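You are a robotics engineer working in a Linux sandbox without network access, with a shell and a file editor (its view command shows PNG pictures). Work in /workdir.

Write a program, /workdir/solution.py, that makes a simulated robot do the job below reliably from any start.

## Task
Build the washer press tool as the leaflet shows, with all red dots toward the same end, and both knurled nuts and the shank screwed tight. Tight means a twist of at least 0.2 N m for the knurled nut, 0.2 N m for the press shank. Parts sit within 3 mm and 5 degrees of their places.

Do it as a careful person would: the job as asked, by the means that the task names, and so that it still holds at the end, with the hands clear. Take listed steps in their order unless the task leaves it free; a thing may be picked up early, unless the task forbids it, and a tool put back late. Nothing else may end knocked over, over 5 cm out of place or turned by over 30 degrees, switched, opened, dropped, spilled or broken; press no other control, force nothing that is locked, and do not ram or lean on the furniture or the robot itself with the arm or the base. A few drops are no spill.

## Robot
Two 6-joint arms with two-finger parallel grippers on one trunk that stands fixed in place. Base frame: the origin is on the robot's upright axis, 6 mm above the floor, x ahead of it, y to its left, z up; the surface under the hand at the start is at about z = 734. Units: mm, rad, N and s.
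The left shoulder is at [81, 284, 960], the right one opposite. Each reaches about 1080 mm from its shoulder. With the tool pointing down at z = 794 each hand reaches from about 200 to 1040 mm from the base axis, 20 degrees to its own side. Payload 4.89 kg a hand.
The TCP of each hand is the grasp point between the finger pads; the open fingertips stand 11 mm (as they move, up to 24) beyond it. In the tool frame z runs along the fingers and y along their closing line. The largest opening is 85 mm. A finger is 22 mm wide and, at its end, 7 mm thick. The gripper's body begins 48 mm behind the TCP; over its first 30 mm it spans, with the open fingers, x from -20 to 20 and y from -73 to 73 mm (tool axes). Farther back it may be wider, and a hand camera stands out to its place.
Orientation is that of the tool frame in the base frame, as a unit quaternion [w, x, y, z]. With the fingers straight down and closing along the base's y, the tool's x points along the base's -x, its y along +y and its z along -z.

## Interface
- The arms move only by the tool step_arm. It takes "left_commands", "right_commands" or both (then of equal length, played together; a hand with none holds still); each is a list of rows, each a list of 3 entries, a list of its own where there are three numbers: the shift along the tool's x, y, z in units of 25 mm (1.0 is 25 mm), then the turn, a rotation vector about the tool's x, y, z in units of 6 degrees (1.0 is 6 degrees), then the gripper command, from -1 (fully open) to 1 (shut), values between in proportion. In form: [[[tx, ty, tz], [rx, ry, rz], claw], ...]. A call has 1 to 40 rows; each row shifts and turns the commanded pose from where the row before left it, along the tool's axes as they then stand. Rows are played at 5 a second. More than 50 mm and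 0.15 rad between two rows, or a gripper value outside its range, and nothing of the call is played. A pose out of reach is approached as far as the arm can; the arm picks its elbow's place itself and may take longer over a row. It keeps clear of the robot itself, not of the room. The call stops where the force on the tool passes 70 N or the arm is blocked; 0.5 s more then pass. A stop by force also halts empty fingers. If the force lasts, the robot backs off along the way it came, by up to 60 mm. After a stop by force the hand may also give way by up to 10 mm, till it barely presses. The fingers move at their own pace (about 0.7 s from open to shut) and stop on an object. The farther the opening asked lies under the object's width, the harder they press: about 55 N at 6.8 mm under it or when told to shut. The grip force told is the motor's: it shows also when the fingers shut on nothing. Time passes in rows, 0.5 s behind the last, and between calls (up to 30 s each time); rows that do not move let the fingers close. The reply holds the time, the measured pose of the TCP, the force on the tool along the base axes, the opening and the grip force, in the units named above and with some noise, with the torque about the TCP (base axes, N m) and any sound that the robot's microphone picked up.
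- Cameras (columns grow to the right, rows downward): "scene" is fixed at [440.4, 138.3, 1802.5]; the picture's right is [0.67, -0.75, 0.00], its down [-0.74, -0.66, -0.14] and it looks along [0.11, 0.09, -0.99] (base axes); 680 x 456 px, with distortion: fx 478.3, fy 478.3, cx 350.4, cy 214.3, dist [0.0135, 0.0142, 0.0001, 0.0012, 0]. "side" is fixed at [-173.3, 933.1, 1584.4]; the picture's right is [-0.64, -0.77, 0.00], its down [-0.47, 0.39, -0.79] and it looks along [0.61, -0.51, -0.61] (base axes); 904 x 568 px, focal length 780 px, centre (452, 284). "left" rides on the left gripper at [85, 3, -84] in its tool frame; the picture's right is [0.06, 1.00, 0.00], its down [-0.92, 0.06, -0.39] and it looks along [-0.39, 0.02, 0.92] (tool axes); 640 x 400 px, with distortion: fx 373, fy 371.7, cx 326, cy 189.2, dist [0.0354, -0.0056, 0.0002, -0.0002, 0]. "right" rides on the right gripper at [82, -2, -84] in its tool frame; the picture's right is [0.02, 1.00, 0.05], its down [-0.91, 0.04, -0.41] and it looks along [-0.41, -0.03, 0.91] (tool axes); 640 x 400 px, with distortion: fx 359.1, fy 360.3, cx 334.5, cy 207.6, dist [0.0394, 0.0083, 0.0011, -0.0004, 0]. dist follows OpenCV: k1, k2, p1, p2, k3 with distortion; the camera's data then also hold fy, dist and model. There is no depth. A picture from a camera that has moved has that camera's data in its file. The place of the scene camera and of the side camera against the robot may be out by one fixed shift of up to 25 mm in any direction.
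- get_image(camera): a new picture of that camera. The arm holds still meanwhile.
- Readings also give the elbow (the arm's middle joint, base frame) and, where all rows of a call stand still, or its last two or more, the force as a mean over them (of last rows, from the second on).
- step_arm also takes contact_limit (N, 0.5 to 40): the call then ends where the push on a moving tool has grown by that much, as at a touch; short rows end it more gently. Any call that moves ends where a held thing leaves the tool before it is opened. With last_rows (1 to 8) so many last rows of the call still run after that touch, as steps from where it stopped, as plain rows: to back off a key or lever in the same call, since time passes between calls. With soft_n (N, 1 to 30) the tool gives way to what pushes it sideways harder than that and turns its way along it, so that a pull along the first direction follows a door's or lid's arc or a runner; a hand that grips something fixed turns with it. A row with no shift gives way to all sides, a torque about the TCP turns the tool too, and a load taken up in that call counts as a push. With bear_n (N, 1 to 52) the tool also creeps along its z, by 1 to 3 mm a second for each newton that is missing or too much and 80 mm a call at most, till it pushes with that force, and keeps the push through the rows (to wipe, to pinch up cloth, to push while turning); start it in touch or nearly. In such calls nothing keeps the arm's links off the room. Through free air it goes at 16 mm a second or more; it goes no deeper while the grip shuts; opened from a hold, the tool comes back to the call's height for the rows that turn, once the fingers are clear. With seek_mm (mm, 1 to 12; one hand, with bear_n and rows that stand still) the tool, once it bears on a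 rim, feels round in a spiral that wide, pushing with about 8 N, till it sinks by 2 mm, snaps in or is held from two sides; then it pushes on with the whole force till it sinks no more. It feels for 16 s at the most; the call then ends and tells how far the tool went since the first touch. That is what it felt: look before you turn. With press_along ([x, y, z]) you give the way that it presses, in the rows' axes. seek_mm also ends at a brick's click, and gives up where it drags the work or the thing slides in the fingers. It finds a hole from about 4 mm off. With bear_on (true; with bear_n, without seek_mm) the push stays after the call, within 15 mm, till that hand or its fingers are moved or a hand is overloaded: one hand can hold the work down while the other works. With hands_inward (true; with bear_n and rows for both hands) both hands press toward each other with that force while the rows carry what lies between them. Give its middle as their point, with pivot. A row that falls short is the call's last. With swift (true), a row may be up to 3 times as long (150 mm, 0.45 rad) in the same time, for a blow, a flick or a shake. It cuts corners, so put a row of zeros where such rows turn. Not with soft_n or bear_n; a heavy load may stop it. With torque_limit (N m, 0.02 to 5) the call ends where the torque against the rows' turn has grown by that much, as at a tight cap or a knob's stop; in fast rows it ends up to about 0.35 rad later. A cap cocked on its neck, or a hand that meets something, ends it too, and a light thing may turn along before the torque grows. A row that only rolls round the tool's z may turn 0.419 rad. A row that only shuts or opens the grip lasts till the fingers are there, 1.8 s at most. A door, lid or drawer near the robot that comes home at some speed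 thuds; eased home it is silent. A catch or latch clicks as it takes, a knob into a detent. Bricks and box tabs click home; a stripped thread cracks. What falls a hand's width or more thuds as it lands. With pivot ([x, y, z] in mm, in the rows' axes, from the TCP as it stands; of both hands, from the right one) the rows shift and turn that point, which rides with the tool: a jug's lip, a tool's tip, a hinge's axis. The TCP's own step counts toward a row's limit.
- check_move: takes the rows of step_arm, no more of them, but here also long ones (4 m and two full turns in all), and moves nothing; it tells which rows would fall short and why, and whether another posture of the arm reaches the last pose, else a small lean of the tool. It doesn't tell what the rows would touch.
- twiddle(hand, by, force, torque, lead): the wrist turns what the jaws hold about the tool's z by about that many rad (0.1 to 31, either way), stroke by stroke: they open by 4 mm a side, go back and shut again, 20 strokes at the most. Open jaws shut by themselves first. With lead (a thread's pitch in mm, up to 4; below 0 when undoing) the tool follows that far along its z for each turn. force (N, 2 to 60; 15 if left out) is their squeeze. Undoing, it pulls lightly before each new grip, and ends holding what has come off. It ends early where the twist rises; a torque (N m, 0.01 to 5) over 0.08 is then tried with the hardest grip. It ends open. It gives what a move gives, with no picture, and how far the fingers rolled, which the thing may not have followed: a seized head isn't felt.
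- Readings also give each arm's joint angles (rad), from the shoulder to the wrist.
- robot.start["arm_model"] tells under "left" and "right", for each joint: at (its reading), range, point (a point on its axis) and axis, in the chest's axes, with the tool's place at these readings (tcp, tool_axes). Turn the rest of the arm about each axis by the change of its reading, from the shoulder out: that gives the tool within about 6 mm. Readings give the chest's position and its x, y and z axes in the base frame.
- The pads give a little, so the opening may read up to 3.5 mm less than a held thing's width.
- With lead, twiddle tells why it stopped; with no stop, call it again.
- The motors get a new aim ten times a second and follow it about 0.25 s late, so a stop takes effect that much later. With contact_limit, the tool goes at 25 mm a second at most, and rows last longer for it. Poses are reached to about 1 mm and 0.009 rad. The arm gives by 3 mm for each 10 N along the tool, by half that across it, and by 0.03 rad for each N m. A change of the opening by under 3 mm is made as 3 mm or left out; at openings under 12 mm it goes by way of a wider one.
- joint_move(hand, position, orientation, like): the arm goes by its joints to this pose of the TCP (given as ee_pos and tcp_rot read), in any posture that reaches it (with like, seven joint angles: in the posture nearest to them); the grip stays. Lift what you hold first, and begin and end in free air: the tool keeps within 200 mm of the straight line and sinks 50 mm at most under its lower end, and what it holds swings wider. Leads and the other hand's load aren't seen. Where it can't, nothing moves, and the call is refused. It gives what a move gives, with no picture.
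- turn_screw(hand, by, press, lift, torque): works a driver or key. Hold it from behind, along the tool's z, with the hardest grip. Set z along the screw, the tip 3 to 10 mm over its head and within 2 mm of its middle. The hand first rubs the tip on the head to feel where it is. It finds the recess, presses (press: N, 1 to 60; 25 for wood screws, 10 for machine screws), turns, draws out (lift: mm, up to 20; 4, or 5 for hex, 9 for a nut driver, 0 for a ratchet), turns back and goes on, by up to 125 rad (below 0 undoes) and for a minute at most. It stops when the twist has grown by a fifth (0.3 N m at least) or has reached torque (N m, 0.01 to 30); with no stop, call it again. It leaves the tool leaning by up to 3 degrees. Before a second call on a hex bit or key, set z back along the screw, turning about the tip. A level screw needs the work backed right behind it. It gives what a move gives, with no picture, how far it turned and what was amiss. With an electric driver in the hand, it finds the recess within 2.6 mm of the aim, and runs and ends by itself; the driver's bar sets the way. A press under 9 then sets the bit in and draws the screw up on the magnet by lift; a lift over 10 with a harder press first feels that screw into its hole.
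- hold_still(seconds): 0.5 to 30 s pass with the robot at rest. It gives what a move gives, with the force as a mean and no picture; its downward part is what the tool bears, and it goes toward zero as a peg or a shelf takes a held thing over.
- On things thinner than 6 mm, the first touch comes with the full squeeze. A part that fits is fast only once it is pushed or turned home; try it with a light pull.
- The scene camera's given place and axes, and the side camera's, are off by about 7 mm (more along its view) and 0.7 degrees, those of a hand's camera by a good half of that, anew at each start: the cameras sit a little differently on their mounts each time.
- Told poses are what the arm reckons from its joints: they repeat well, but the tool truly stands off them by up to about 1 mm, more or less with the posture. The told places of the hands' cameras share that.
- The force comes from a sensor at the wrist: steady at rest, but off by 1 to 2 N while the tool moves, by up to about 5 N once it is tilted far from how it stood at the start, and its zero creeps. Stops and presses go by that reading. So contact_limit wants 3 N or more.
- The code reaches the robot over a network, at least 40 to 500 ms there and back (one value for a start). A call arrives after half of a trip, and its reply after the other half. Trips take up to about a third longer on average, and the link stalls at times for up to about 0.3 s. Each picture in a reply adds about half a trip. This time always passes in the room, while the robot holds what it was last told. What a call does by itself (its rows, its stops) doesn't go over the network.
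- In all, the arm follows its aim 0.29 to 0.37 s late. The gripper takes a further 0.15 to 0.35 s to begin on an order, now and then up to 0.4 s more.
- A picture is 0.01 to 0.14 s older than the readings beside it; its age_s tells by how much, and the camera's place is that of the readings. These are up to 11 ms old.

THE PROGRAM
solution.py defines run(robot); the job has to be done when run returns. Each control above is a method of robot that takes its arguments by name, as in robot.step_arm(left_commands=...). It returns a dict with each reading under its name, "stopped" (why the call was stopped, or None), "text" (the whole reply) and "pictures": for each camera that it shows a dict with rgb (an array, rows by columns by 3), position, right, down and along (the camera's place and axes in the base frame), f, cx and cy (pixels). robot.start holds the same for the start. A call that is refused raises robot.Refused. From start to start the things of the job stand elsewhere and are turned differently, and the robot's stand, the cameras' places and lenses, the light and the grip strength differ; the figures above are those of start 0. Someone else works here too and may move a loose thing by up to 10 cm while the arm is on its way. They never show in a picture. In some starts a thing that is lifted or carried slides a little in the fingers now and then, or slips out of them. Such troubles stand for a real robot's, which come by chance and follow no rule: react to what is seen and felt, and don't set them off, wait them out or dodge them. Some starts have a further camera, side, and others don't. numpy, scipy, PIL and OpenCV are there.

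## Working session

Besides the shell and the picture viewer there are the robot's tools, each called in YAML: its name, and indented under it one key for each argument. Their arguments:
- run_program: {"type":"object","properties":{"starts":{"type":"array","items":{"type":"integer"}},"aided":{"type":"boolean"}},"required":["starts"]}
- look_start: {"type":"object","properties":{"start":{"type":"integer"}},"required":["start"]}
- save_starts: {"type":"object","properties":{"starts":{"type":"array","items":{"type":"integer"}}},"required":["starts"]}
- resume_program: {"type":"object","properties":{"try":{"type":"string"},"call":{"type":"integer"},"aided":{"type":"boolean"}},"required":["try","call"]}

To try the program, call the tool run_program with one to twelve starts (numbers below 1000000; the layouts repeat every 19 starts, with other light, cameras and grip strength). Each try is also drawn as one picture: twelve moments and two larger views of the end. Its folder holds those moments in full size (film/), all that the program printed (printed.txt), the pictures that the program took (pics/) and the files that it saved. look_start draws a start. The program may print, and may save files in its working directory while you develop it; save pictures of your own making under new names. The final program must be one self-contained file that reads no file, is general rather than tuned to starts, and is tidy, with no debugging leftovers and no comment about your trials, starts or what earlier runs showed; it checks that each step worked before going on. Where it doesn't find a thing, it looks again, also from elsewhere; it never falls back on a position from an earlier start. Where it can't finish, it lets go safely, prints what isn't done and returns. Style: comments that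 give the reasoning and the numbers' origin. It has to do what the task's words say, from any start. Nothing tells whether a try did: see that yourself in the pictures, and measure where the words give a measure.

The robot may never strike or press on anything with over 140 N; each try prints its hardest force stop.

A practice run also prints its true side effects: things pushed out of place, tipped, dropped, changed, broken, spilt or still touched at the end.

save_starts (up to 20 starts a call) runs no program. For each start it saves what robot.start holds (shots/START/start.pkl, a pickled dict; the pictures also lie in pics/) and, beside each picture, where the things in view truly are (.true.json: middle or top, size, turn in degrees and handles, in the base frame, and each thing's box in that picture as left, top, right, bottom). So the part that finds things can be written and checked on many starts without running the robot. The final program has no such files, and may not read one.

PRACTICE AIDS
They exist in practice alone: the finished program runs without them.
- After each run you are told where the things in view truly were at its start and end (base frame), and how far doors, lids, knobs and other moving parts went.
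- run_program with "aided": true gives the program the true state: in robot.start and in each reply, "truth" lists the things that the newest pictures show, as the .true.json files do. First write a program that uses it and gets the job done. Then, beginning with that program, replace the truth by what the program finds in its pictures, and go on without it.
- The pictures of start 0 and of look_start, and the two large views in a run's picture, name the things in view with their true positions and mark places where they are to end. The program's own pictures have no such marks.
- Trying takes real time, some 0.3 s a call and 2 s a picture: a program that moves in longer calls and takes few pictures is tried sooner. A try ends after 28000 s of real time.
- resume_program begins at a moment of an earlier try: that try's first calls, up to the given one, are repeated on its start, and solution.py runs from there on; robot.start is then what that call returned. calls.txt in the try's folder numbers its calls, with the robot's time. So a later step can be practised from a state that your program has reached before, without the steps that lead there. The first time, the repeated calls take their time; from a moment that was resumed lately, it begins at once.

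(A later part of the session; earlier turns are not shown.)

```bash
cd /workdir && cat src/35_bench.py src/40_find.py
```

```text
# ---------------------------------------------------------------------------
# Large surfaces, found by their colour
# ---------------------------------------------------------------------------

def level_grid(low, high, cell, z):
    x, y = np.meshgrid(np.arange(low[0], high[0], cell), np.arange(low[1], high[1], cell))
    return np.stack([x, y, np.full_like(x, z)], -1)


def census(views, grid, vote):
    """For each grid point the mean vote of the colours it has in the views that see it."""
    total, count = 0, 0.01
    for view in views:
        colour, seen = view.laid_on(grid)
        total, count = total + vote(colour) * seen, count + seen
    return total / count


def best_run(values):
    """Start and end of the stretch with the largest sum."""
    sums = np.r_[0, np.cumsum(values)]
    end = (sums - np.minimum.accumulate(sums)).argmax()
    return end - sums[end::-1].argmin(), end


def best_rectangle(grid, votes, across):
    """Pose, length and width of the rectangle that holds the most votes, around their densest patch.

    Whatever lies on a surface can vote zero, and then doesn't disturb its outline.
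    """
    cell = grid[0, 1, 0] - grid[0, 0, 0]
    dense = cv2.blur(votes, (int(across / 3 / cell),) * 2, borderType=cv2.BORDER_CONSTANT)
    seed = grid.reshape(-1, 3)[dense.argmax()]
    near = (norm(grid - seed, axis=2) < across) & (votes != 0)
    points, votes, n = (grid[near] - seed) / cell, votes[near], int(across / cell) + 2
    found = []
    for angle in np.radians(np.arange(-45, 45, 0.5)):
        i, j = (np.round(points @ rot(angle * Z)[:, :2]).astype(int) + n).T
        table = np.bincount(i * 2 * n + j, votes, 4 * n * n).reshape(2 * n, 2 * n)
        c, d = n - n // 5, n + n // 5
        for _ in range(3):
            a, b = best_run(table[:, c:d].sum(1))
            c, d = best_run(table[a:b].sum(0))
        middle = rot(angle * Z) @ [(a + b - 1) / 2 - n, (c + d - 1) / 2 - n, 0]
        found.append((table[a:b, c:d].sum(), pose(seed + cell * middle, rot(angle * Z)), cell * (b - a), cell * (d - c)))
    return max(found, key=lambda f: f[0])[1:]


def find_bolster(views, low, high, level):
    """The bolster's pose to within about a centimetre, from its blue top and its red dot."""
    shape = KIT["bolster"][1]
    grid = level_grid(low, high, 3.0, level + shape.dot[2])
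    T, length, width = best_rectangle(grid, census(views, grid, lambda c: 2.0 * is_blue(c) - 1), 200)
    if not (min(length, width) > 75 and 140 < max(length, width) < 240):
        return None
    T = T @ pose(-shape.dot[2] * Z, rot((width > length) * np.pi / 2 * Z))
    return right_way_round(Thing("bolster", shape, T), views)


def right_way_round(bolster, views):
    """The bolster as it is or turned end for end, whichever has more red where its dot should be."""
    def redness(T):
        dot = apply(T, bolster.shape.dot[:3])
        return census(views, level_grid(dot - 22, dot + 22, 2.0, dot[2]), is_red).sum()

    return bolster.at(max(bolster.T, bolster.T @ pose(axes=rot(np.pi * Z)), key=redness))


def find_bench(view, around):
    """The bench's top as a slab with its x pointing away from the robot."""
    grid = level_grid(around - 800, around + 800, 5.0, around[2])
    T, depth, length = best_rectangle(grid, census([view], grid, lambda c: 1.5 * is_mat(c) - 0.5), 1200)
    return Thing("bench", Shape([(0, 0, -40, 0, depth, length)]), T)


def find_leaflet(view, bench, around):
    """The leaflet on its stand, from the sharpest step to paper behind the bolster: its lower edge."""
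    grid = level_grid(around - 600, around + 600, 3.0, around[2])
    paper = np.uint8(census([view], grid, is_paper) > 0.5)
    paper = cv2.morphologyEx(paper, cv2.MORPH_CLOSE, np.ones((3, 3)))
    points = grid[(paper > 0) & ((grid - around) @ bench.T[:3, 0] > 60)] - around
    found = []
    for angle in heading(bench.T[:3, 0]) + np.arange(-0.7, 0.7, 0.01):
        depth = points @ rot(angle * Z)[:, 0]
        counts = np.histogram(depth, np.arange(0, 700, 3))[0]
        step = np.convolve(counts, [1, 1, 1, -1, -1, -1], "same")
        found.append((step.max(), angle, 3.0 * step.argmax()))
    sharpness, angle, depth = max(found)
    if sharpness < 120:  # less than 12 cm of edge
        return None
    T = pose(around, rot(angle * Z)) @ pose(depth * X)
    strip = local(T, points + around)
    counts, along = np.histogram(strip[np.abs(strip[:, 0] - 6) < 6, 1], np.arange(-600, 600, 9))
    ends = along[list(best_run(np.where(counts > 3, 1, -4)))]
    return Thing("leaflet", Shape([(80, ends.mean(), 0, 330, 160, np.ptp(ends) + 20)]), T @ pose(axes=rot(0.4 * Y)))


def find_boards(views, bench, low, high, thickness):
    grid = level_grid(low, high, 2.0, bench.T[2, 3] + thickness)
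    votes = census(views, grid, lambda c: 1.0 * is_wood(c) - is_mat(c))
    votes[bench.distance(grid - (thickness + 20) * Z) > -8] = -1  # the floor is brown too
    boards = []
    for _ in range(2):
        T, length, width = best_rectangle(grid, votes, 300)
        if min(length, width) > 120:
            boards.append(Thing("board", Shape([(0, 0, -thickness, 0, length, width)]), T))
            votes[boards[-1].distance(grid) < 10] = -1
    return boards


# ---------------------------------------------------------------------------
# Searching the pictures for parts
# ---------------------------------------------------------------------------

class Sheet:
    """The edge directions of one picture, laid flat on the bench.

    There a point at any height is found by a mere stretch from the spot under the camera,
    which makes it cheap to try a part in very many poses.
    """

    CELL = 1.25  # mm; about a pixel from the height of the survey

    def __init__(self, view, level):
        self.eye, self.height = view.eye, view.eye[2] - level
        grid = level_grid(self.eye - self.height, self.eye + self.height, self.CELL, level)
        colour, seen = view.laid_on(grid)
        weight = np.float32(seen * np.maximum(1 - (norm((grid - self.eye)[..., :2], axis=2) / self.height) ** 2, 0))
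        dx, dy = (cv2.Scharr(colour * np.float32([1, 1.5, 1.2]), -1, *d, scale=1 / 32) for d in ((1, 0), (0, 1)))
        xx, yy, xy = (np.einsum("ijk,ijk->ij", a, b) for a, b in ((dx, dx), (dy, dy), (dx, dy)))
        # Directions at twice their angle, so that light-to-dark and dark-to-light are the same.
        gain = weight / (xx + yy + FAINT_EDGE ** 2)
        self.field = cv2.merge([(yy - xx) * gain, -2 * xy * gain, weight])

    def stretch(self, points):
        return self.height / np.maximum(self.eye[2] - points[..., 2:], 1) / self.CELL

    def cells(self, points):
        return np.float32((points[..., :2] - self.eye[:2]) * self.stretch(points) + self.height / self.CELL)

    def erase(self, thing):
        points, ways = thing.contour(self.eye)
        strokes = self.cells(points[:, None] + ways[:, None] * [[-0.6], [0.6]] * thing.shape.spacing)
        cv2.polylines(self.field, np.int32(strokes.round()), False, (0, 0, 0), 4)

    def busy(self):
        """Where edges run several ways, as at a corner or a rim but not in the wood's grain, and the weights."""
        ways, weight = self.field[..., :2], cv2.blur(self.field[..., 2], (17, 17))
        busy = cv2.blur(norm(ways, axis=2), (17, 17)) - norm(cv2.blur(ways, (17, 17)), axis=2)
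        grain = np.median(busy[weight > 0.2] / weight[weight > 0.2])
        return cv2.merge([busy - grain * weight, weight])

    def agreement(self, cells, points, ways):
        """For rows of contour cells, how much of each follows edges, and how much of it is in sight."""
        sight = points - self.eye
        x, y = np.moveaxis(np.float32(unit(ways[..., :2] - sight[..., :2] * ways[..., 2:] / sight[..., 2:])), -1, 0)
        values = sample(self.field, cells)
        return np.array([(values[..., 0] * (x * x - y * y) + values[..., 1] * (2 * x * y)).sum(1), values[..., 2].sum(1)])


def nearest_sheets(sheets, spot):
    patch = level_grid(spot - 15, spot + 16, 10, spot[2])
    return sorted(sheets, key=lambda s: -sample(s.field, s.cells(patch))[..., 2].sum())[:4]


def best_shift(thing, spots, sheets):
    """The best of these shifts of a thing, with its score."""
    total = np.array([[0], [5]])  # the start keeps a few lucky points from winning
    for sheet in sheets:
        points, ways = thing.contour(sheet.eye - spots.mean(0))
        some = np.linspace(0, len(points) - 1, 40).astype(int)
        points, ways = points[some] + spots.mean(0), ways[some]
        shifts = np.float32(spots - spots.mean(0))[:, None, :2]
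        total = total + sheet.agreement(sheet.cells(points) + shifts * np.float32(sheet.stretch(points)), points, ways)
    scores = total[0] / total[1]
    return scores.max(), thing.at(shifted(thing.T, spots[scores.argmax()]))


def best_turn(thing, dot, sheets):
    """The best turn of a plate about its red dot, with its score."""
    own = apply(thing.T, thing.shape.dot[:3])
    points, ways = (a[::3] for a in thing.contour(own + 5000 * Z))
    turns = Rotation.from_rotvec(np.outer(np.arange(0, -2 * np.pi, -2 / thing.shape.size[0]), Z)).as_matrix()
    points, ways = dot + (points - own) @ turns, ways @ turns
    total = np.array([[0], [5]]) + sum(s.agreement(s.cells(points), points, ways) for s in sheets)
    scores = total[0] / total[1]
    return scores.max(), thing.at(pose(dot, turns[scores.argmax()].T) @ shifted(thing.T, -own))


def red_dots(views, level):
    """The points where rays through red specks of several pictures meet."""
    eyes, rays = [], []
    for view in views:
        colour = view.colour
        speck = cv2.morphologyEx(colour[..., 1], cv2.MORPH_TOPHAT, np.ones((31, 31))) > 0.3
        _, _, stats, centres = cv2.connectedComponentsWithStats(np.uint8(speck & is_red(colour)))
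        for uv, (_, _, width, height, area) in zip(centres[1:], stats[1:]):
            if area >= max(8, 0.35 * max(width, height) ** 2):
                eyes.append(view.eye)
                rays.append(view.rays(uv)[0])
    eyes, rays, dots = np.reshape(eyes, (-1, 3)), np.reshape(rays, (-1, 3)), []
    while len(rays) > 1 and len(dots) < 12:
        heights = level + np.arange(5, 60, 1.5)
        tries = (eyes + rays * ((heights[:, None] - eyes[:, 2]) / rays[:, 2])[..., None]).reshape(-1, 1, 3)
        votes = np.maximum(1 - (norm(np.cross(tries - eyes, rays), axis=2) / 2) ** 2, 0)
        met = votes[votes.sum(1).argmax()] > 0
        if met.sum() < 2:
            break
        across = np.eye(3) - rays[met, :, None] * rays[met, None]
        dots.append(np.linalg.lstsq(across.sum(0), np.einsum("nij,nj->i", across, eyes[met]), rcond=None)[0])
        rest = (norm(np.cross(dots[-1] - eyes, rays), axis=1) > 6) & ~met
        eyes, rays = eyes[rest], rays[rest]
    return dots


def overlap(a, b):
    """Whether two things would fill the same room. A pin may stand in a socket that is wide enough."""
    for pin, socket in ((a, b), (b, a)):
        if "socket" in socket.kind and pin.shape.round and norm(pin.T[:3, 3] - socket.T[:3, 3]) < 2.5:
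            if pin.shape.rods[0, 4] < socket.shape.circles[0, 3] and pin.shape.size[2] > 2 * socket.shape.size[2]:
                return False
    if norm(a.centre - b.centre) > a.shape.radius + b.shape.radius:
        return False
    return any(p.distance(np.vstack([q.centre, apply(q.T, q.shape.edges[0])])).min() < -2.5 for p, q in ((a, b), (b, a)))


def alike(a, b):
    return a.kind == b.kind and norm(a.centre - b.centre) < 6 and a.axis @ b.axis > 0.7


def evidence(thing, views, others):
    """By how much a thing matches better than the best chance outline on the bench, which gets about 0.33.

    A round part that is tipped has more ways to match by chance, and its flanks fit any straight edge.
    """
    quality = match(thing, views, others)
    if thing.shape.round and thing.axis[2] < 0.999:
        return min(quality, match(thing, views, others, ends=True)) - 0.42
    return quality - 0.33


# A thing that is there matches by 0.5 to 0.85, but steel on wood by as little as 0.43 in a blurred picture.
POOR_MATCH = 0.35
SURE, LIKELY = 0.15, 0.06  # evidence


class Finder:
    """The things known on the bench, and the search for those still missing."""

    def __init__(self, bench, bolster, leaflet):
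        self.bench, self.bolster, self.level = bench, bolster, bench.T[2, 3]
        self.scale = bolster.shape.size[0] / KIT["bolster"][1].size[0]
        self.shapes = {kind: shape.scaled(self.scale) for kind, (_, shape) in KIT.items()}
        self.things = [bolster] + [leaflet] * (leaflet is not None)
        self.doubts = []  # spots where the last wide search left edges unexplained
        self.ghosts = []  # likely things that turned out not to be there
        self.rails = []  # the middle of each pair of rails that a plate was found on

    def of_kind(self, kind):
        return [t for t in self.things if t.kind == kind]

    def besides(self, thing):
        return [t for t in self.things if t is not thing]

    def missing(self, kinds):
        return [kind for kind in kinds if len(self.of_kind(kind)) < KIT[kind][0]]

    def find(self, kinds, views, low, high, close=False):
        """Add the missing things of these kinds that the views show between two corners.

        Plates go first and parts that may lie any way round last: each find leaves less to search.
        What is only likely waits till the end, in case something better turns up.
        """
        sheets, erased, likely = [Sheet(view, self.level) for view in views], [], []
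        dots = red_dots(views, self.level)
        # A plate may lean on a board's edge: 12 mm under half of its width make about 0.45 rad.
        for tilts in ([(0, 0, 0)], list(product(np.linspace(-0.45, 0.45, 7), np.linspace(-0.3, 0.3, 7), [0]))):
            dots = [d for d in dots if all(t.distance(d) > 2 for t in self.things)]
            plates = [Thing(kind, self.shapes[kind], pose(axes=rot(tilt)))
                      for kind in self.missing(kinds) if self.shapes[kind].dot is not None for tilt in tilts]
            trials = [best_turn(t, dot, nearest_sheets(sheets, dot)) for t in plates for dot in dots]
            self.accept(self.refined(trials, views, LOOSE, close), views, SURE)
        rounds = [kind for kind in kinds if self.shapes[kind].round]
        parts = [kind for kind in rounds if "socket" not in kind]
        plates = [kind for kind in kinds if kind not in rounds]
        for group, tips in ((rounds, [0]), (["strip guide"], [0]), (["shank"], [70, 90, 110]), (parts, [90, 180]),
                            (parts, [30, 60, 120, 150]), (plates, [0, 90, 180, 270])):
            known = 0
            while known < len(self.things) and set(self.missing(group)) & set(kinds):
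                known, trials = len(self.things), []
                for thing, sheet in product([t for t in self.things if t not in erased], sheets):
                    sheet.erase(thing)
                erased, maps = list(self.things), [sheet.busy() for sheet in sheets]
                for kind, tip in product(self.missing(group), tips):
                    things = self.rests(kind, np.radians(tip))
                    for tile in self.tiles(sheets, maps, low, high, 2 * things[0].centre[2]) if things else ():
                        near = nearest_sheets(sheets, tile.mean(0) + things[0].centre[2] * Z)
                        trials += [best_shift(thing, tile, near) for thing in things]
                likely += self.accept(self.refined(trials, views, LOOSE if any(tips) else RESTING, close), views, SURE)
        self.accept([t for t in likely if t.shape.round and not any(alike(t, g) for g in self.ghosts)], views, LIKELY)
        if not close:
            self.note_doubts(sheets, low, high)

    def note_doubts(self, sheets, low, high):
        spots, busy = map(np.concatenate, zip(*self.busy_spots(sheets, [sheet.busy() for sheet in sheets], low, high, 20)))
        busy *= np.all([t.distance(spots + 10 * Z) > 9 for t in self.things if t.kind in KIT], axis=0)
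        self.doubts = []
        while self.missing(PARTS) and busy.any() and len(self.doubts) < 6:
            self.doubts.append(spots[busy.argmax()])
            busy[norm(spots - self.doubts[-1], axis=1) < 50] = 0

    def busy_spots(self, sheets, maps, low, high, height):
        """For each level top, the spots with unexplained edges at their foot or this high above, and how many."""
        for support in [self.bench] + [t for t in self.things if not t.shape.round and t.axis[2] > 0.999]:
            spots = level_grid(low, high, 4.5, support.T[2, 3] + support.shape.boxes[0, 3])
            totals = [sum(sample(m, s.cells(spots + z * Z)) for s, m in zip(sheets, maps)) for z in (8, height)]
            busy = np.maximum(*(t[..., 0] / (t[..., 1] + 0.3) for t in totals))
            keep = (support.distance(spots) < 8) & (busy > 0.1)  # a spring, the plainest part, gives 0.14
            spots, busy, keep = spots[keep], busy[keep], keep[keep]
            for other in self.things:
                if other.kind == "leaflet":
                    keep &= ~other.shape.hides(local(other.T, 9999 * Z), local(other.T, spots), 0)
                elif other is not support and "socket" not in other.kind:
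                    keep &= other.distance(spots + 5 * Z) > (-4.5 if other.kind == "board" else 0)
            yield spots[keep], busy[keep]

    def tiles(self, sheets, maps, low, high, height):
        """The busy spots in patches so small that a camera sees a part alike on all spots of one."""
        fine = level_grid((-1.5, -1.5), (2, 2), 1.5, 0).reshape(-1, 1, 3)
        for spots, _ in self.busy_spots(sheets, maps, low, high, height):
            patch = (spots // 45) @ (1, 1000, 0)
            yield from ((spots[patch == n] + fine).reshape(-1, 3) for n in np.unique(patch))

    def rests(self, kind, tip):
        """All ways to set a part down at the origin, a long one by its end, when tipped by this angle."""
        shape, things = self.shapes[kind], []
        if tip > 2 and shape.reversible:
            return things
        upright = shape.round and abs(np.sin(tip)) < 0.01
        spins = [0] if upright else np.arange(0, (2 - (kind == "strip guide")) * np.pi, 6 / shape.size.max())
        anchor = shape.middle if shape.size.max() < 1.9 * shape.size.min() else np.zeros(3) if shape.round else shape.circles[0, :3]
        for spin, rail in product(spins, [0] if shape.round else [0, RAIL * self.scale]):
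            axes = rot(spin * Z) @ rot(tip * (Y if shape.round else X))
            place = (rail - (shape.edges[0] @ axes[2]).min()) * Z - axes @ anchor * (1, 1, 0)
            things.append(Thing(kind, shape, pose(place, axes)))
        return things

    def refined(self, trials, views, sigma, close):
        """The best of these scored trials, fitted to the pictures."""
        fitted = []
        for score, thing in sorted(trials, key=lambda t: -t[0]):
            same = [t for t in fitted if t.kind == thing.kind]
            if score > 0.15 and len(same) < 12 and sum(alike(t, thing) for t in same) < 2:
                fitted.append(fit(thing, best_views(views, thing.centre), self.things, CLOSE[not close:], sigma))
        return [t for t in fitted if not self.is_rail(t)]

    def accept(self, things, views, least):
        """Take those with this much evidence, best first: a look-alike matches less well. Returns the likely rest."""
        while True:
            things = [t for t in things if self.missing([t.kind])
                      and not any(overlap(t, known) for known in self.things if known.kind in KIT)]
            rated = [(evidence(t, best_views(views, t.centre), self.things), t) for t in things]
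            things = [t for rating, t in rated if rating > 0]
            rating, best = max(rated, key=lambda r: r[0], default=(0, None))
            if rating < least:
                return things
            note("found", best.kind, best.centre, best.axis, rating) if len(views) < 20 or rating < .2 else 0
            self.things.append(best)
            if not best.shape.round and abs(best.T[2, 3] - self.level - self.scale * (BOARD + RAIL)) < 2:
                self.rails.append(best.T[:3, 3])

    def is_rail(self, thing):
        """A rail, 10 mm beside its pair's middle, has the very outline of a thin pin that lies on the board."""
        return (thing.kind in ("dowel", "small punch") and abs(thing.axis[2]) < 0.5
                and any(thing.distance(middle) < 16 for middle in self.rails))
```

```bash
cd /workdir && cat src/45_world.py src/50_arm.py
```

```text
Pull = namedtuple("Pull", "stud way end blockers")


class World(Finder):
    """What is known of the bench and of everything on it, as the work goes on."""

    def __init__(self, bench, bolster, leaflet):
        super().__init__(bench, bolster, leaflet)
        self.built = {}  # seat: the thing that sits there
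        self.lost = []  # where things were last seen that have not been looked for yet
        self.spots = self.room = None  # spots of bare mat, and how far the mat is bare around each

    def start_over(self, views):
        """Forget all that is loose, and find it in pictures of the whole bench."""
        eyes = np.array([view.eye for view in views])
        low, high = eyes.min(0) - 100, eyes.max(0) + (250, 100, 0)
        self.things = [self.bolster, *self.built.values(), *self.of_kind("leaflet"),
                       *find_boards(views, self.bench, low, high, BOARD * self.scale)]
        self.ghosts.clear()
        self.find(list(KIT), views, low, high)
        grid = level_grid(low, high, 5.0, self.level)
        bare = cv2.medianBlur(np.uint8(census(views, grid, is_mat) > 0.5), 3)
        room = 5 * cv2.distanceTransform(np.pad(bare, 1), cv2.DIST_L2, 5)[1:-1, 1:-1]
        self.spots, self.room = grid[room > 15], room[room > 15]

    def loose(self, kind=None):
        return [t for t in self.things if t.kind in ([kind] if kind else PARTS) and t not in self.built.values()]

    def on_bolster(self, thing):
        return self.bolster.distance(np.r_[thing.centre[:2], self.level + 10]) < 0

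    def home(self, seat):
        return self.bolster.T @ pose(self.scale * np.array([seat.x, seat.y, seat.z]))

    def top_near(self, points, distance):
        """The height of the tallest thing, the leaflet apart, within this distance of any of the points."""
        outlines = np.vstack([t.outline for t in self.things if t.kind != "leaflet"])
        near = np.any([norm((outlines - point)[:, :2], axis=1) < distance for point in points], axis=0)
        return outlines[near, 2].max(initial=self.level)

    @staticmethod
    def measure(guesses, views, others, sigma=LOOSE):
        """The best fit from any of these guesses, and its match. The first wins unless another is clearly better.

        A tilt that moves no edge by 1.8 mm is within the cameras' error, and is taken for none.
        """
        found = []
        for guess in guesses:
            seen = fit(guess, views, others, CLOSE, sigma)
            tilt = swing(seen.axis, np.copysign(1, seen.axis[2]) * Z)
            if norm(tilt) * seen.shape.radius < 1.8:
                seen = fit(seen.at(turned(seen.T, tilt, seen.centre)), views, others, CLOSE[1:], UPRIGHT)
            found.append((seen, match(seen, views, others)))
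        best = max(found, key=lambda f: f[1])
        note("measure", guess.kind, found[0][0].centre - guesses[0].centre, np.array([f[1] for f in found[:9]]))
        return best if best[1] > found[0][1] + 0.04 else found[0]

    def update(self, thing, views):
        """Measure a loose thing again, also which way up it is. Returns whether it is still there.

        A pin's flanks fit anywhere along its length, so the ends of a lying one are sought from several starts.
        From afar, a nut or ring that stands on its rim looks much like one that lies flat.
        """
        shape = thing.shape
        poses = [thing.T] + [thing.T @ shape.flip] * (shape.round and not shape.reversible)
        if shape.round and shape.squat:
            foot = (*thing.centre[:2], thing.outline[:, 2].min())
            poses += [shifted(t.T, foot) for tip in (0, np.pi, np.pi / 2) for t in self.rests(thing.kind, tip)]
        elif shape.round and abs(thing.axis[2]) < 0.8:
            poses += [shifted(T, slide * thing.axis) for T in poses for slide in (4, -4, 8, -8, 12, -12)]
        seen, quality = self.measure([thing.at(T) for T in poses], views, self.besides(thing))
        if quality < POOR_MATCH or evidence(seen, views, self.besides(thing)) < -0.05:
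            self.forget(thing, ghost=True)
            return False
        thing.T = seen.T
        if abs(seen.axis[2]) < 0.8:  # the height errs by a mm or two, which may be half of a lying pin's radius
            sunk = -min(t.distance(seen.outline).min() for t in [self.bench, *self.of_kind("board")])
            thing.T = shifted(thing.T, np.clip(sunk, 0, 3) * Z)
        if shape.reversible and seen.axis[2] < 0:
            thing.T = thing.T @ shape.flip
        return True

    def forget(self, thing, ghost=False):
        self.things.remove(thing)
        self.ghosts += [thing, thing.at(thing.T @ thing.shape.flip)] * ghost
        self.lost.append(thing.centre)

    def move_bolster(self, T):
        change = T @ inv(self.bolster.T)
        for thing in [self.bolster, *self.built.values()]:
            thing.T = change @ thing.T

    def track_bolster(self, views, guess=None):
        """Follow the bolster, which slides easily, with all that is on it. Returns whether the views show it."""
        before = self.bolster.T
        self.move_bolster(before if guess is None else guess)
        others = self.besides(self.bolster)
        fits = [fit(self.bolster, views, others, reaches + CLOSE, UPRIGHT) for reaches in ((), (20, 14, 10))]
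        quality, seen = max(((match(t, views, others), t) for t in fits), key=lambda f: f[0])
        note("bolster", (seen.T - before)[:3, 3], np.degrees(rotvec(seen.T @ inv(before))[2]), quality)
        there = quality > 0.45 and abs(seen.T[2, 3] - self.level) < 4
        self.move_bolster(seen.T if there else before)
        return there

    def moved_bolster(self, views):
        """The bolster's likeliest pose after a move of up to 12 cm and any turn."""
        sheets = [Sheet(view, self.level) for view in views]
        spots = level_grid((-120, -120), (121, 121), 2.5, 0).reshape(-1, 3)
        turns = [self.bolster.at(turned(self.bolster.T, a * Z, self.bolster.centre)) for a in np.arange(-1.6, 1.6, 0.03)]
        return right_way_round(max((best_shift(t, spots, sheets) for t in turns), key=lambda f: f[0])[1], views).T

    def pulls(self):
        """The ways to drag the bolster by a stud, roughly toward the robot, and the parts in each way."""
        size, height = self.bolster.shape.size, self.shapes["dowel"].size[2]
        near = [(t, t.outline) for t in self.besides(self.bolster) if t not in self.built.values()]
        for (x, y), angle in product(self.scale * np.array(STUDS), np.arange(-1.2, 1.3, 0.2)):
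            stud = Thing("dowel", self.shapes["dowel"], self.bolster.T @ pose((x, y, size[2] - height)))
            T, step = self.bolster.T, rot(angle * Z) @ (-5, 0, 0)
            for n in range(1, 30):
                # Pulled off its middle it trails round; its friction acts about 90 mm from the middle.
                lever = T[:3, :3] @ (x, y, 0)
                T = shifted(turned(T, np.cross(lever, step) / (lever @ lever + 90 ** 2), T[:3, 3] + lever), step)
                met = [t for t, outline in near if self.bolster.at(T).distance(outline).min() < 4]
                if any(t.kind not in PARTS for t in met):
                    break
                yield Pull(stud, n * step, T, met)

    def roomy_spots(self, thing, arms):
        """Three spots of bare mat that both arms reach, with room for a thing and the fingers round it."""
        room = np.min([self.room] + [t.distance(self.spots + 5 * Z) for t in self.things], axis=0)
        reach = np.max([norm((self.spots - arm.base)[:, :2], axis=1) for arm in arms], axis=0)
        score = (np.minimum(room, thing.shape.radius + 50) - 0.4 * np.maximum(reach - 820, 0)
                 - 0.02 * norm(self.spots - thing.centre, axis=1) - 1000 * (room < thing.shape.radius + 5))
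        for _ in range(3):
            spot = self.spots[score.argmax()]
            score[norm(self.spots - spot, axis=1) < 40] -= 50
            yield spot

    def rests_aside(self, thing, arms):
        """Lists of poses in which a thing can be let go on free bench, the most useful list first.

        Best is upright; a ring or nut also falls upright from a tilt. What can't be turned that far in one go
        is left a quarter turn from upright and pointing another way. At worst it is only brought into the open.
        A leaning finger may reach lower than the thing, which must then drop by a small gap.
        """
        shape, axes, tilt = thing.shape, thing.T[:3, :3], np.arccos(np.clip(thing.axis[2], -1, 1))
        hinges = [unit(np.cross(thing.axis, Z))] if abs(thing.axis[2]) < 0.99 else around(thing)

        def tilted(angle):
            return [rot((tilt - angle) * hinge) @ axes for hinge in hinges]

        ways = [([np.eye(3)], 0)]  # the thing's axes, and the gap under it
        if shape.squat and tilt > 0.6:
            ways += [(tilted(0.45), 0), (tilted(0.45), 5)] if shape.round else [([np.eye(3)], 6), ([np.eye(3)], 14)]
        if tilt > 1:
            quarters = tilted(np.pi / 2) if shape.round else [rot(s * np.pi / 2 * Y) for s in (1, -1)]
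            ways += [(quarters, gap) for gap in (0, 6, 14)[:1 + 2 * shape.round]]
        spots = list(self.roomy_spots(thing, arms))
        for choices, gap in ways + [([axes], 0), ([axes], 6)]:
            posed = [thing.at(pose(axes=rot(spin * Z) @ a)) for a in choices for spin in np.radians(np.arange(0, 360, 15))]
            posed = [t for t in posed if t.axis[:2] @ thing.axis[:2] < 0.2]
            feet = [(*t.centre[:2], t.outline[:, 2].min() - gap) for t in posed]
            yield [shifted(t.T, spot - foot) for spot in spots for t, foot in zip(posed, feet)]

# ---------------------------------------------------------------------------
# The arms
# ---------------------------------------------------------------------------

class Mishap(Exception):
    """A step did not go as planned."""


def tip_reach(width):
    """How far the fingertips stand beyond the TCP: they swing on a 57.5 mm link, 11 mm open to 24 shut."""
    return np.sqrt(57.5 ** 2 - (width / 2 - 5.5) ** 2) - 33


@lru_cache(None)
def hand_shape(width):
    """The palm, and each finger's pad, carrier and two links at this opening, in the tool frame."""
    tip, y = tip_reach(width), width / 2
    boxes = [(0, 0, -145, -64, 75, 84)]
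    for s in (-1, 1):
        boxes += [(0, s * (y + 3.8), tip - 38, tip, 22, 7.6),
                  (0, s * (y + 11), tip - 38, tip - 17, 16, 8),
                  (0, s * (y + 17), tip - 58, tip - 36, 28, 29),
                  (0, s * (y + 8), -80, tip - 39, 39, 14)]
    return Shape(boxes)


@lru_cache(None)
def hand_points(width, opening):
    """Points all over the room that the hand and its camera take up between two openings."""
    extras = Shape([(0, 0, -100, -48, 44, 146), (0, 0, -60, tip_reach(opening) - 54, 30, 96 + 0.6 * opening),
                    (72, 0, -125, -62, 70, 56), (-55, 0, -125, -78, 44, 56)])
    points = []
    for shape in (hand_shape(width), hand_shape(opening), extras):
        for mid, half in zip(shape.mids, shape.halves):
            counts = np.ceil(2 * half / (2.5 if half[1] < 3.9 else 7)).astype(int) + 1
            grid = np.array(list(product(*(np.linspace(-1, 1, n) for n in counts))))
            points.append(mid + half * grid[np.abs(grid).max(1) == 1])
    return np.unique(np.vstack(points), axis=0)


# The room that a hand sweeps as it rolls: with its fingers, with their links and with its camera.
SWEPT = Shape([], [(0, 0, -10, 25, 70), (0, 0, -62, -10, 150), (0, 0, -140, -62, 224)])
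# The underside of a wrist joint's housing, with 15 mm to spare.
WRIST = 75 * np.array([rot(a * Z) @ rot(b * Y) @ -Z for a in np.arange(0, 6.2, 0.2) for b in np.arange(0.1, 1.6, 0.2)])


def tool_axes(yaw, lean=(0, 0, 0)):
    return rot(lean) @ rot(yaw * Z) @ DOWN


class Arm:
    """One arm with its gripper and camera. T is the measured pose and aim the commanded one."""

    def __init__(self, robot, side):
        self.robot, self.side, self.sign = robot, side, 1 if side == "left" else -1
        chest = pose(robot.start["chest position"], np.transpose(robot.start["chest axes"]))
        self.base = apply(chest, robot.start["arm_model"][side]["point"][0])
        # Beside its shoulder and high up, a hand is clear of the other arm and of the scene camera's view.
        self.parking = pose((330, 620 * self.sign, 1050), tool_axes(0.6 * self.sign))
        self.camera = Camera()
        self.read(robot.start)
        self.aim, self.opening = self.T, 85
        self.load = None  # the thing in the fingers, posed in the tool frame
        self.first_hold = self.load_match = None  # its pose and its match when it was gripped

    def read(self, reply):
        w, x, y, z = reply[self.side + "_tcp_rot"]
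        self.T = pose(reply[self.side + "_ee_pos"], Rotation.from_quat([x, y, z, w]).as_matrix())
        self.force, self.torque = (np.array(reply[f"{self.side}_ft_{k}"]) for k in ("force", "torque"))
        self.width = reply[self.side + "_grip_width"]

    def wrist(self, T):
        """The arm's heading, the middles of its three wrist joints and its last joint's angle at a tool pose.

        The arm model gives 242 mm from the TCP to the wrist, then offsets of 100 and 127 mm;
        the wrist works in a plane 134 mm beside the base axis.
        """
        last = T[:3, 3] - 242 * T[:3, 2]
        out = last - self.base
        angle = heading(out) + self.sign * np.arcsin(min(1, 134.2 / norm(out[:2])))
        aside = np.array([-np.sin(angle), np.cos(angle), 0])
        ahead = unit(np.cross(T[:3, 2], aside))
        joints = np.array([last, last - 100 * ahead, last - 100 * ahead + 127 * self.sign * aside])
        return angle, joints, np.arctan2(ahead @ T[:3, 1], -ahead @ T[:3, 0])

    def skeleton(self, T):
        """Points along the links at a tool pose: an upper arm of 425 mm, set 138 mm inward, and a forearm of 392 mm."""
        angle, joints, _ = self.wrist(T)
        aside, out = rot(angle * Z) @ Y, joints[2] - self.base
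        lift = np.arccos(min(1, (425 ** 2 + out @ out - 392 ** 2) / (2 * 425 * norm(out))))
        elbow, inward = self.base + 425 * rot(-lift * aside) @ unit(out), -138 * self.sign * aside
        corners = [self.base + inward, elbow + inward, elbow, *joints[::-1]]
        return np.linspace(corners[:-1], corners[1:], 12).reshape(-1, 3)

    def body(self, T, points):
        """These points of the hand, and points on the wrist, at a tool pose."""
        return np.vstack([apply(T, points), (self.wrist(T)[1][:, None] + WRIST).reshape(-1, 3)])

    def strain(self, T):
        """Zero for an easy pose, 1 at the limits: 806 of the arm's 817 mm, 2.9 of the last joint's 3.05 rad."""
        _, joints, roll = self.wrist(T)
        stretch = norm(joints[2] - self.base)
        return max(0, (stretch - 770) / 36, (330 - stretch) / 80, (abs(roll) - 2.3) / 0.6)

    def within_reach(self, T):
        while norm(self.wrist(T)[1][2] - self.base) > 804:
            T = shifted(T, 3 * unit((self.base - T[:3, 3]) * (1, 1, 0)))
        return T

    def line(self, start, end, step=40):
        """The rows' poses on a straight way. The hand rolls the way round that its last joint allows."""
        ends = []
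        for T in (start, end):
            lean, angle = swing(-Z, T[:3, 2]), self.wrist(T)[0]
            ends.append(np.r_[T[:3, 3], lean, angle + wrap(heading(rot(-lean) @ -T[:3, 0]) - angle)])
        way = ends[1] - ends[0]
        turn = norm(way[3:6]) + abs(way[6])
        count = int(np.ceil(max(1e-6, norm(way[:3]) / step, turn / 0.14)))
        return [pose(c[:3], tool_axes(c[6], c[3:6])) for c in np.linspace(*ends, count + 1)[1:]]

    def path(self, route, step=40):
        return [T for a, b in zip(route, route[1:]) if not np.allclose(a, b) for T in self.line(a, b, step)]

    def play(self, poses, rest=2, loaded=False, **options):
        """Pass through the poses and rest some rows. Returns why the call stopped, if it did."""
        poses = list(poses) + [poses[-1] if poses else self.aim] * rest
        for first in range(0, len(poses), 40):
            rows = []
            for T in poses[first:first + 40]:
                step, self.aim = inv(self.aim) @ T, T
                rows.append([(step[:3, 3] / 25).tolist(), (rotvec(step) / np.radians(6)).tolist(),
                             float(1 - 2 * self.opening / 85)])
            reply = self.robot.step_arm(**{self.side + "_commands": rows}, **options)
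            self.read(reply)
            if reply["stopped"]:
                break
        if reply["stopped"] or "bear_n" in options:
            self.aim = self.T
        elif not (options or loaded):
            # In free air the tool stands within about half a mm and 0.005 rad of its aim.
            turn = np.clip(rotvec(self.aim @ inv(self.T)), -0.005, 0.005)
            self.aim = pose(self.T[:3, 3] + np.clip(self.aim[:3, 3] - self.T[:3, 3], -0.6, 0.6), rot(turn) @ self.T[:3, :3])
        return reply["stopped"]

    def move(self, *goals, step=40):
        stopped = self.play(self.path((self.aim, *goals), step))
        if not stopped and norm(self.T[:3, 3] - goals[-1][:3, 3]) > 3:
            stopped = self.play(self.line(self.aim, goals[-1], step))
        if stopped or norm(self.T[:3, 3] - goals[-1][:3, 3]) > 5:
            raise Mishap(f"the {self.side} hand did not arrive: {stopped}")

    def settle(self, goal):
        """Move to a pose as exactly as the arm can."""
        for _ in range(3):
            self.move(goal, step=20)
            if norm(self.T[:2, 3] - goal[:2, 3]) < 0.5 and norm(rotvec(self.T @ inv(goal))) < 0.007:
                break

    def feel(self, goal, step, limit):
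        """Move toward a pose until the push has grown by the limit. Returns whether it did."""
        return bool(self.play(self.line(self.aim, goal, step), contact_limit=limit))

    def push(self, force):
        """Push straight down, giving way sideways: the arm bends outward under load, and a side force jams a pin."""
        self.play([], 8, bear_n=force, soft_n=1.5, press_along=(-self.T[2, :3]).tolist())

    def hold_down(self, force):
        """Feel for a top just below, and stay pushing on it. A leaning hand yields about 0.45 mm for each N."""
        free = self.force
        if self.feel(shifted(self.aim, -16 * Z), 1.5, 5):
            for _ in range(5):
                note("lean", self.T[:3, 3], self.force - free)
                missing = force - (self.force - free)[2]
                if missing < 0.2 * force:
                    return
                self.play([shifted(self.aim, -min(8, 0.45 * missing) * Z)], loaded=True)
        raise Mishap(f"the {self.side} hand found nothing to hold down")

    def wiggle(self, force):
        """Push down while circling by 1.5 mm, which walks a tight pin into its hole."""
        circles = [shifted(self.aim, rot(a * Z) @ (1.5 * X)) for a in np.arange(24) * np.pi / 4]
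        self.play(circles + [self.aim], bear_n=force, press_along=(-self.T[2, :3]).tolist())

    def relax(self, free):
        """Give way until the force is back at its free reading. The arm yields 0.15 to 0.3 mm for each N."""
        for _ in range(4):
            push = self.force - free
            if norm(push) < 3:
                break
            self.play([shifted(self.aim, push * (0.15, 0.15, 0.3))])

    def grip(self, opening):
        self.opening = float(np.clip(opening, 0, 85))
        self.play([], rest=4)

    @property
    def hand(self):
        return Thing("hand", hand_shape(round(self.width)), self.T)

    @property
    def holding(self):
        return self.width > self.opening + 2.5

    @property
    def held(self):
        return self.load.at(self.T @ self.load.T)

    def look(self):
        return View(self.robot.get_image(camera=self.side)["pictures"][self.side], self.camera, [self.hand])
```

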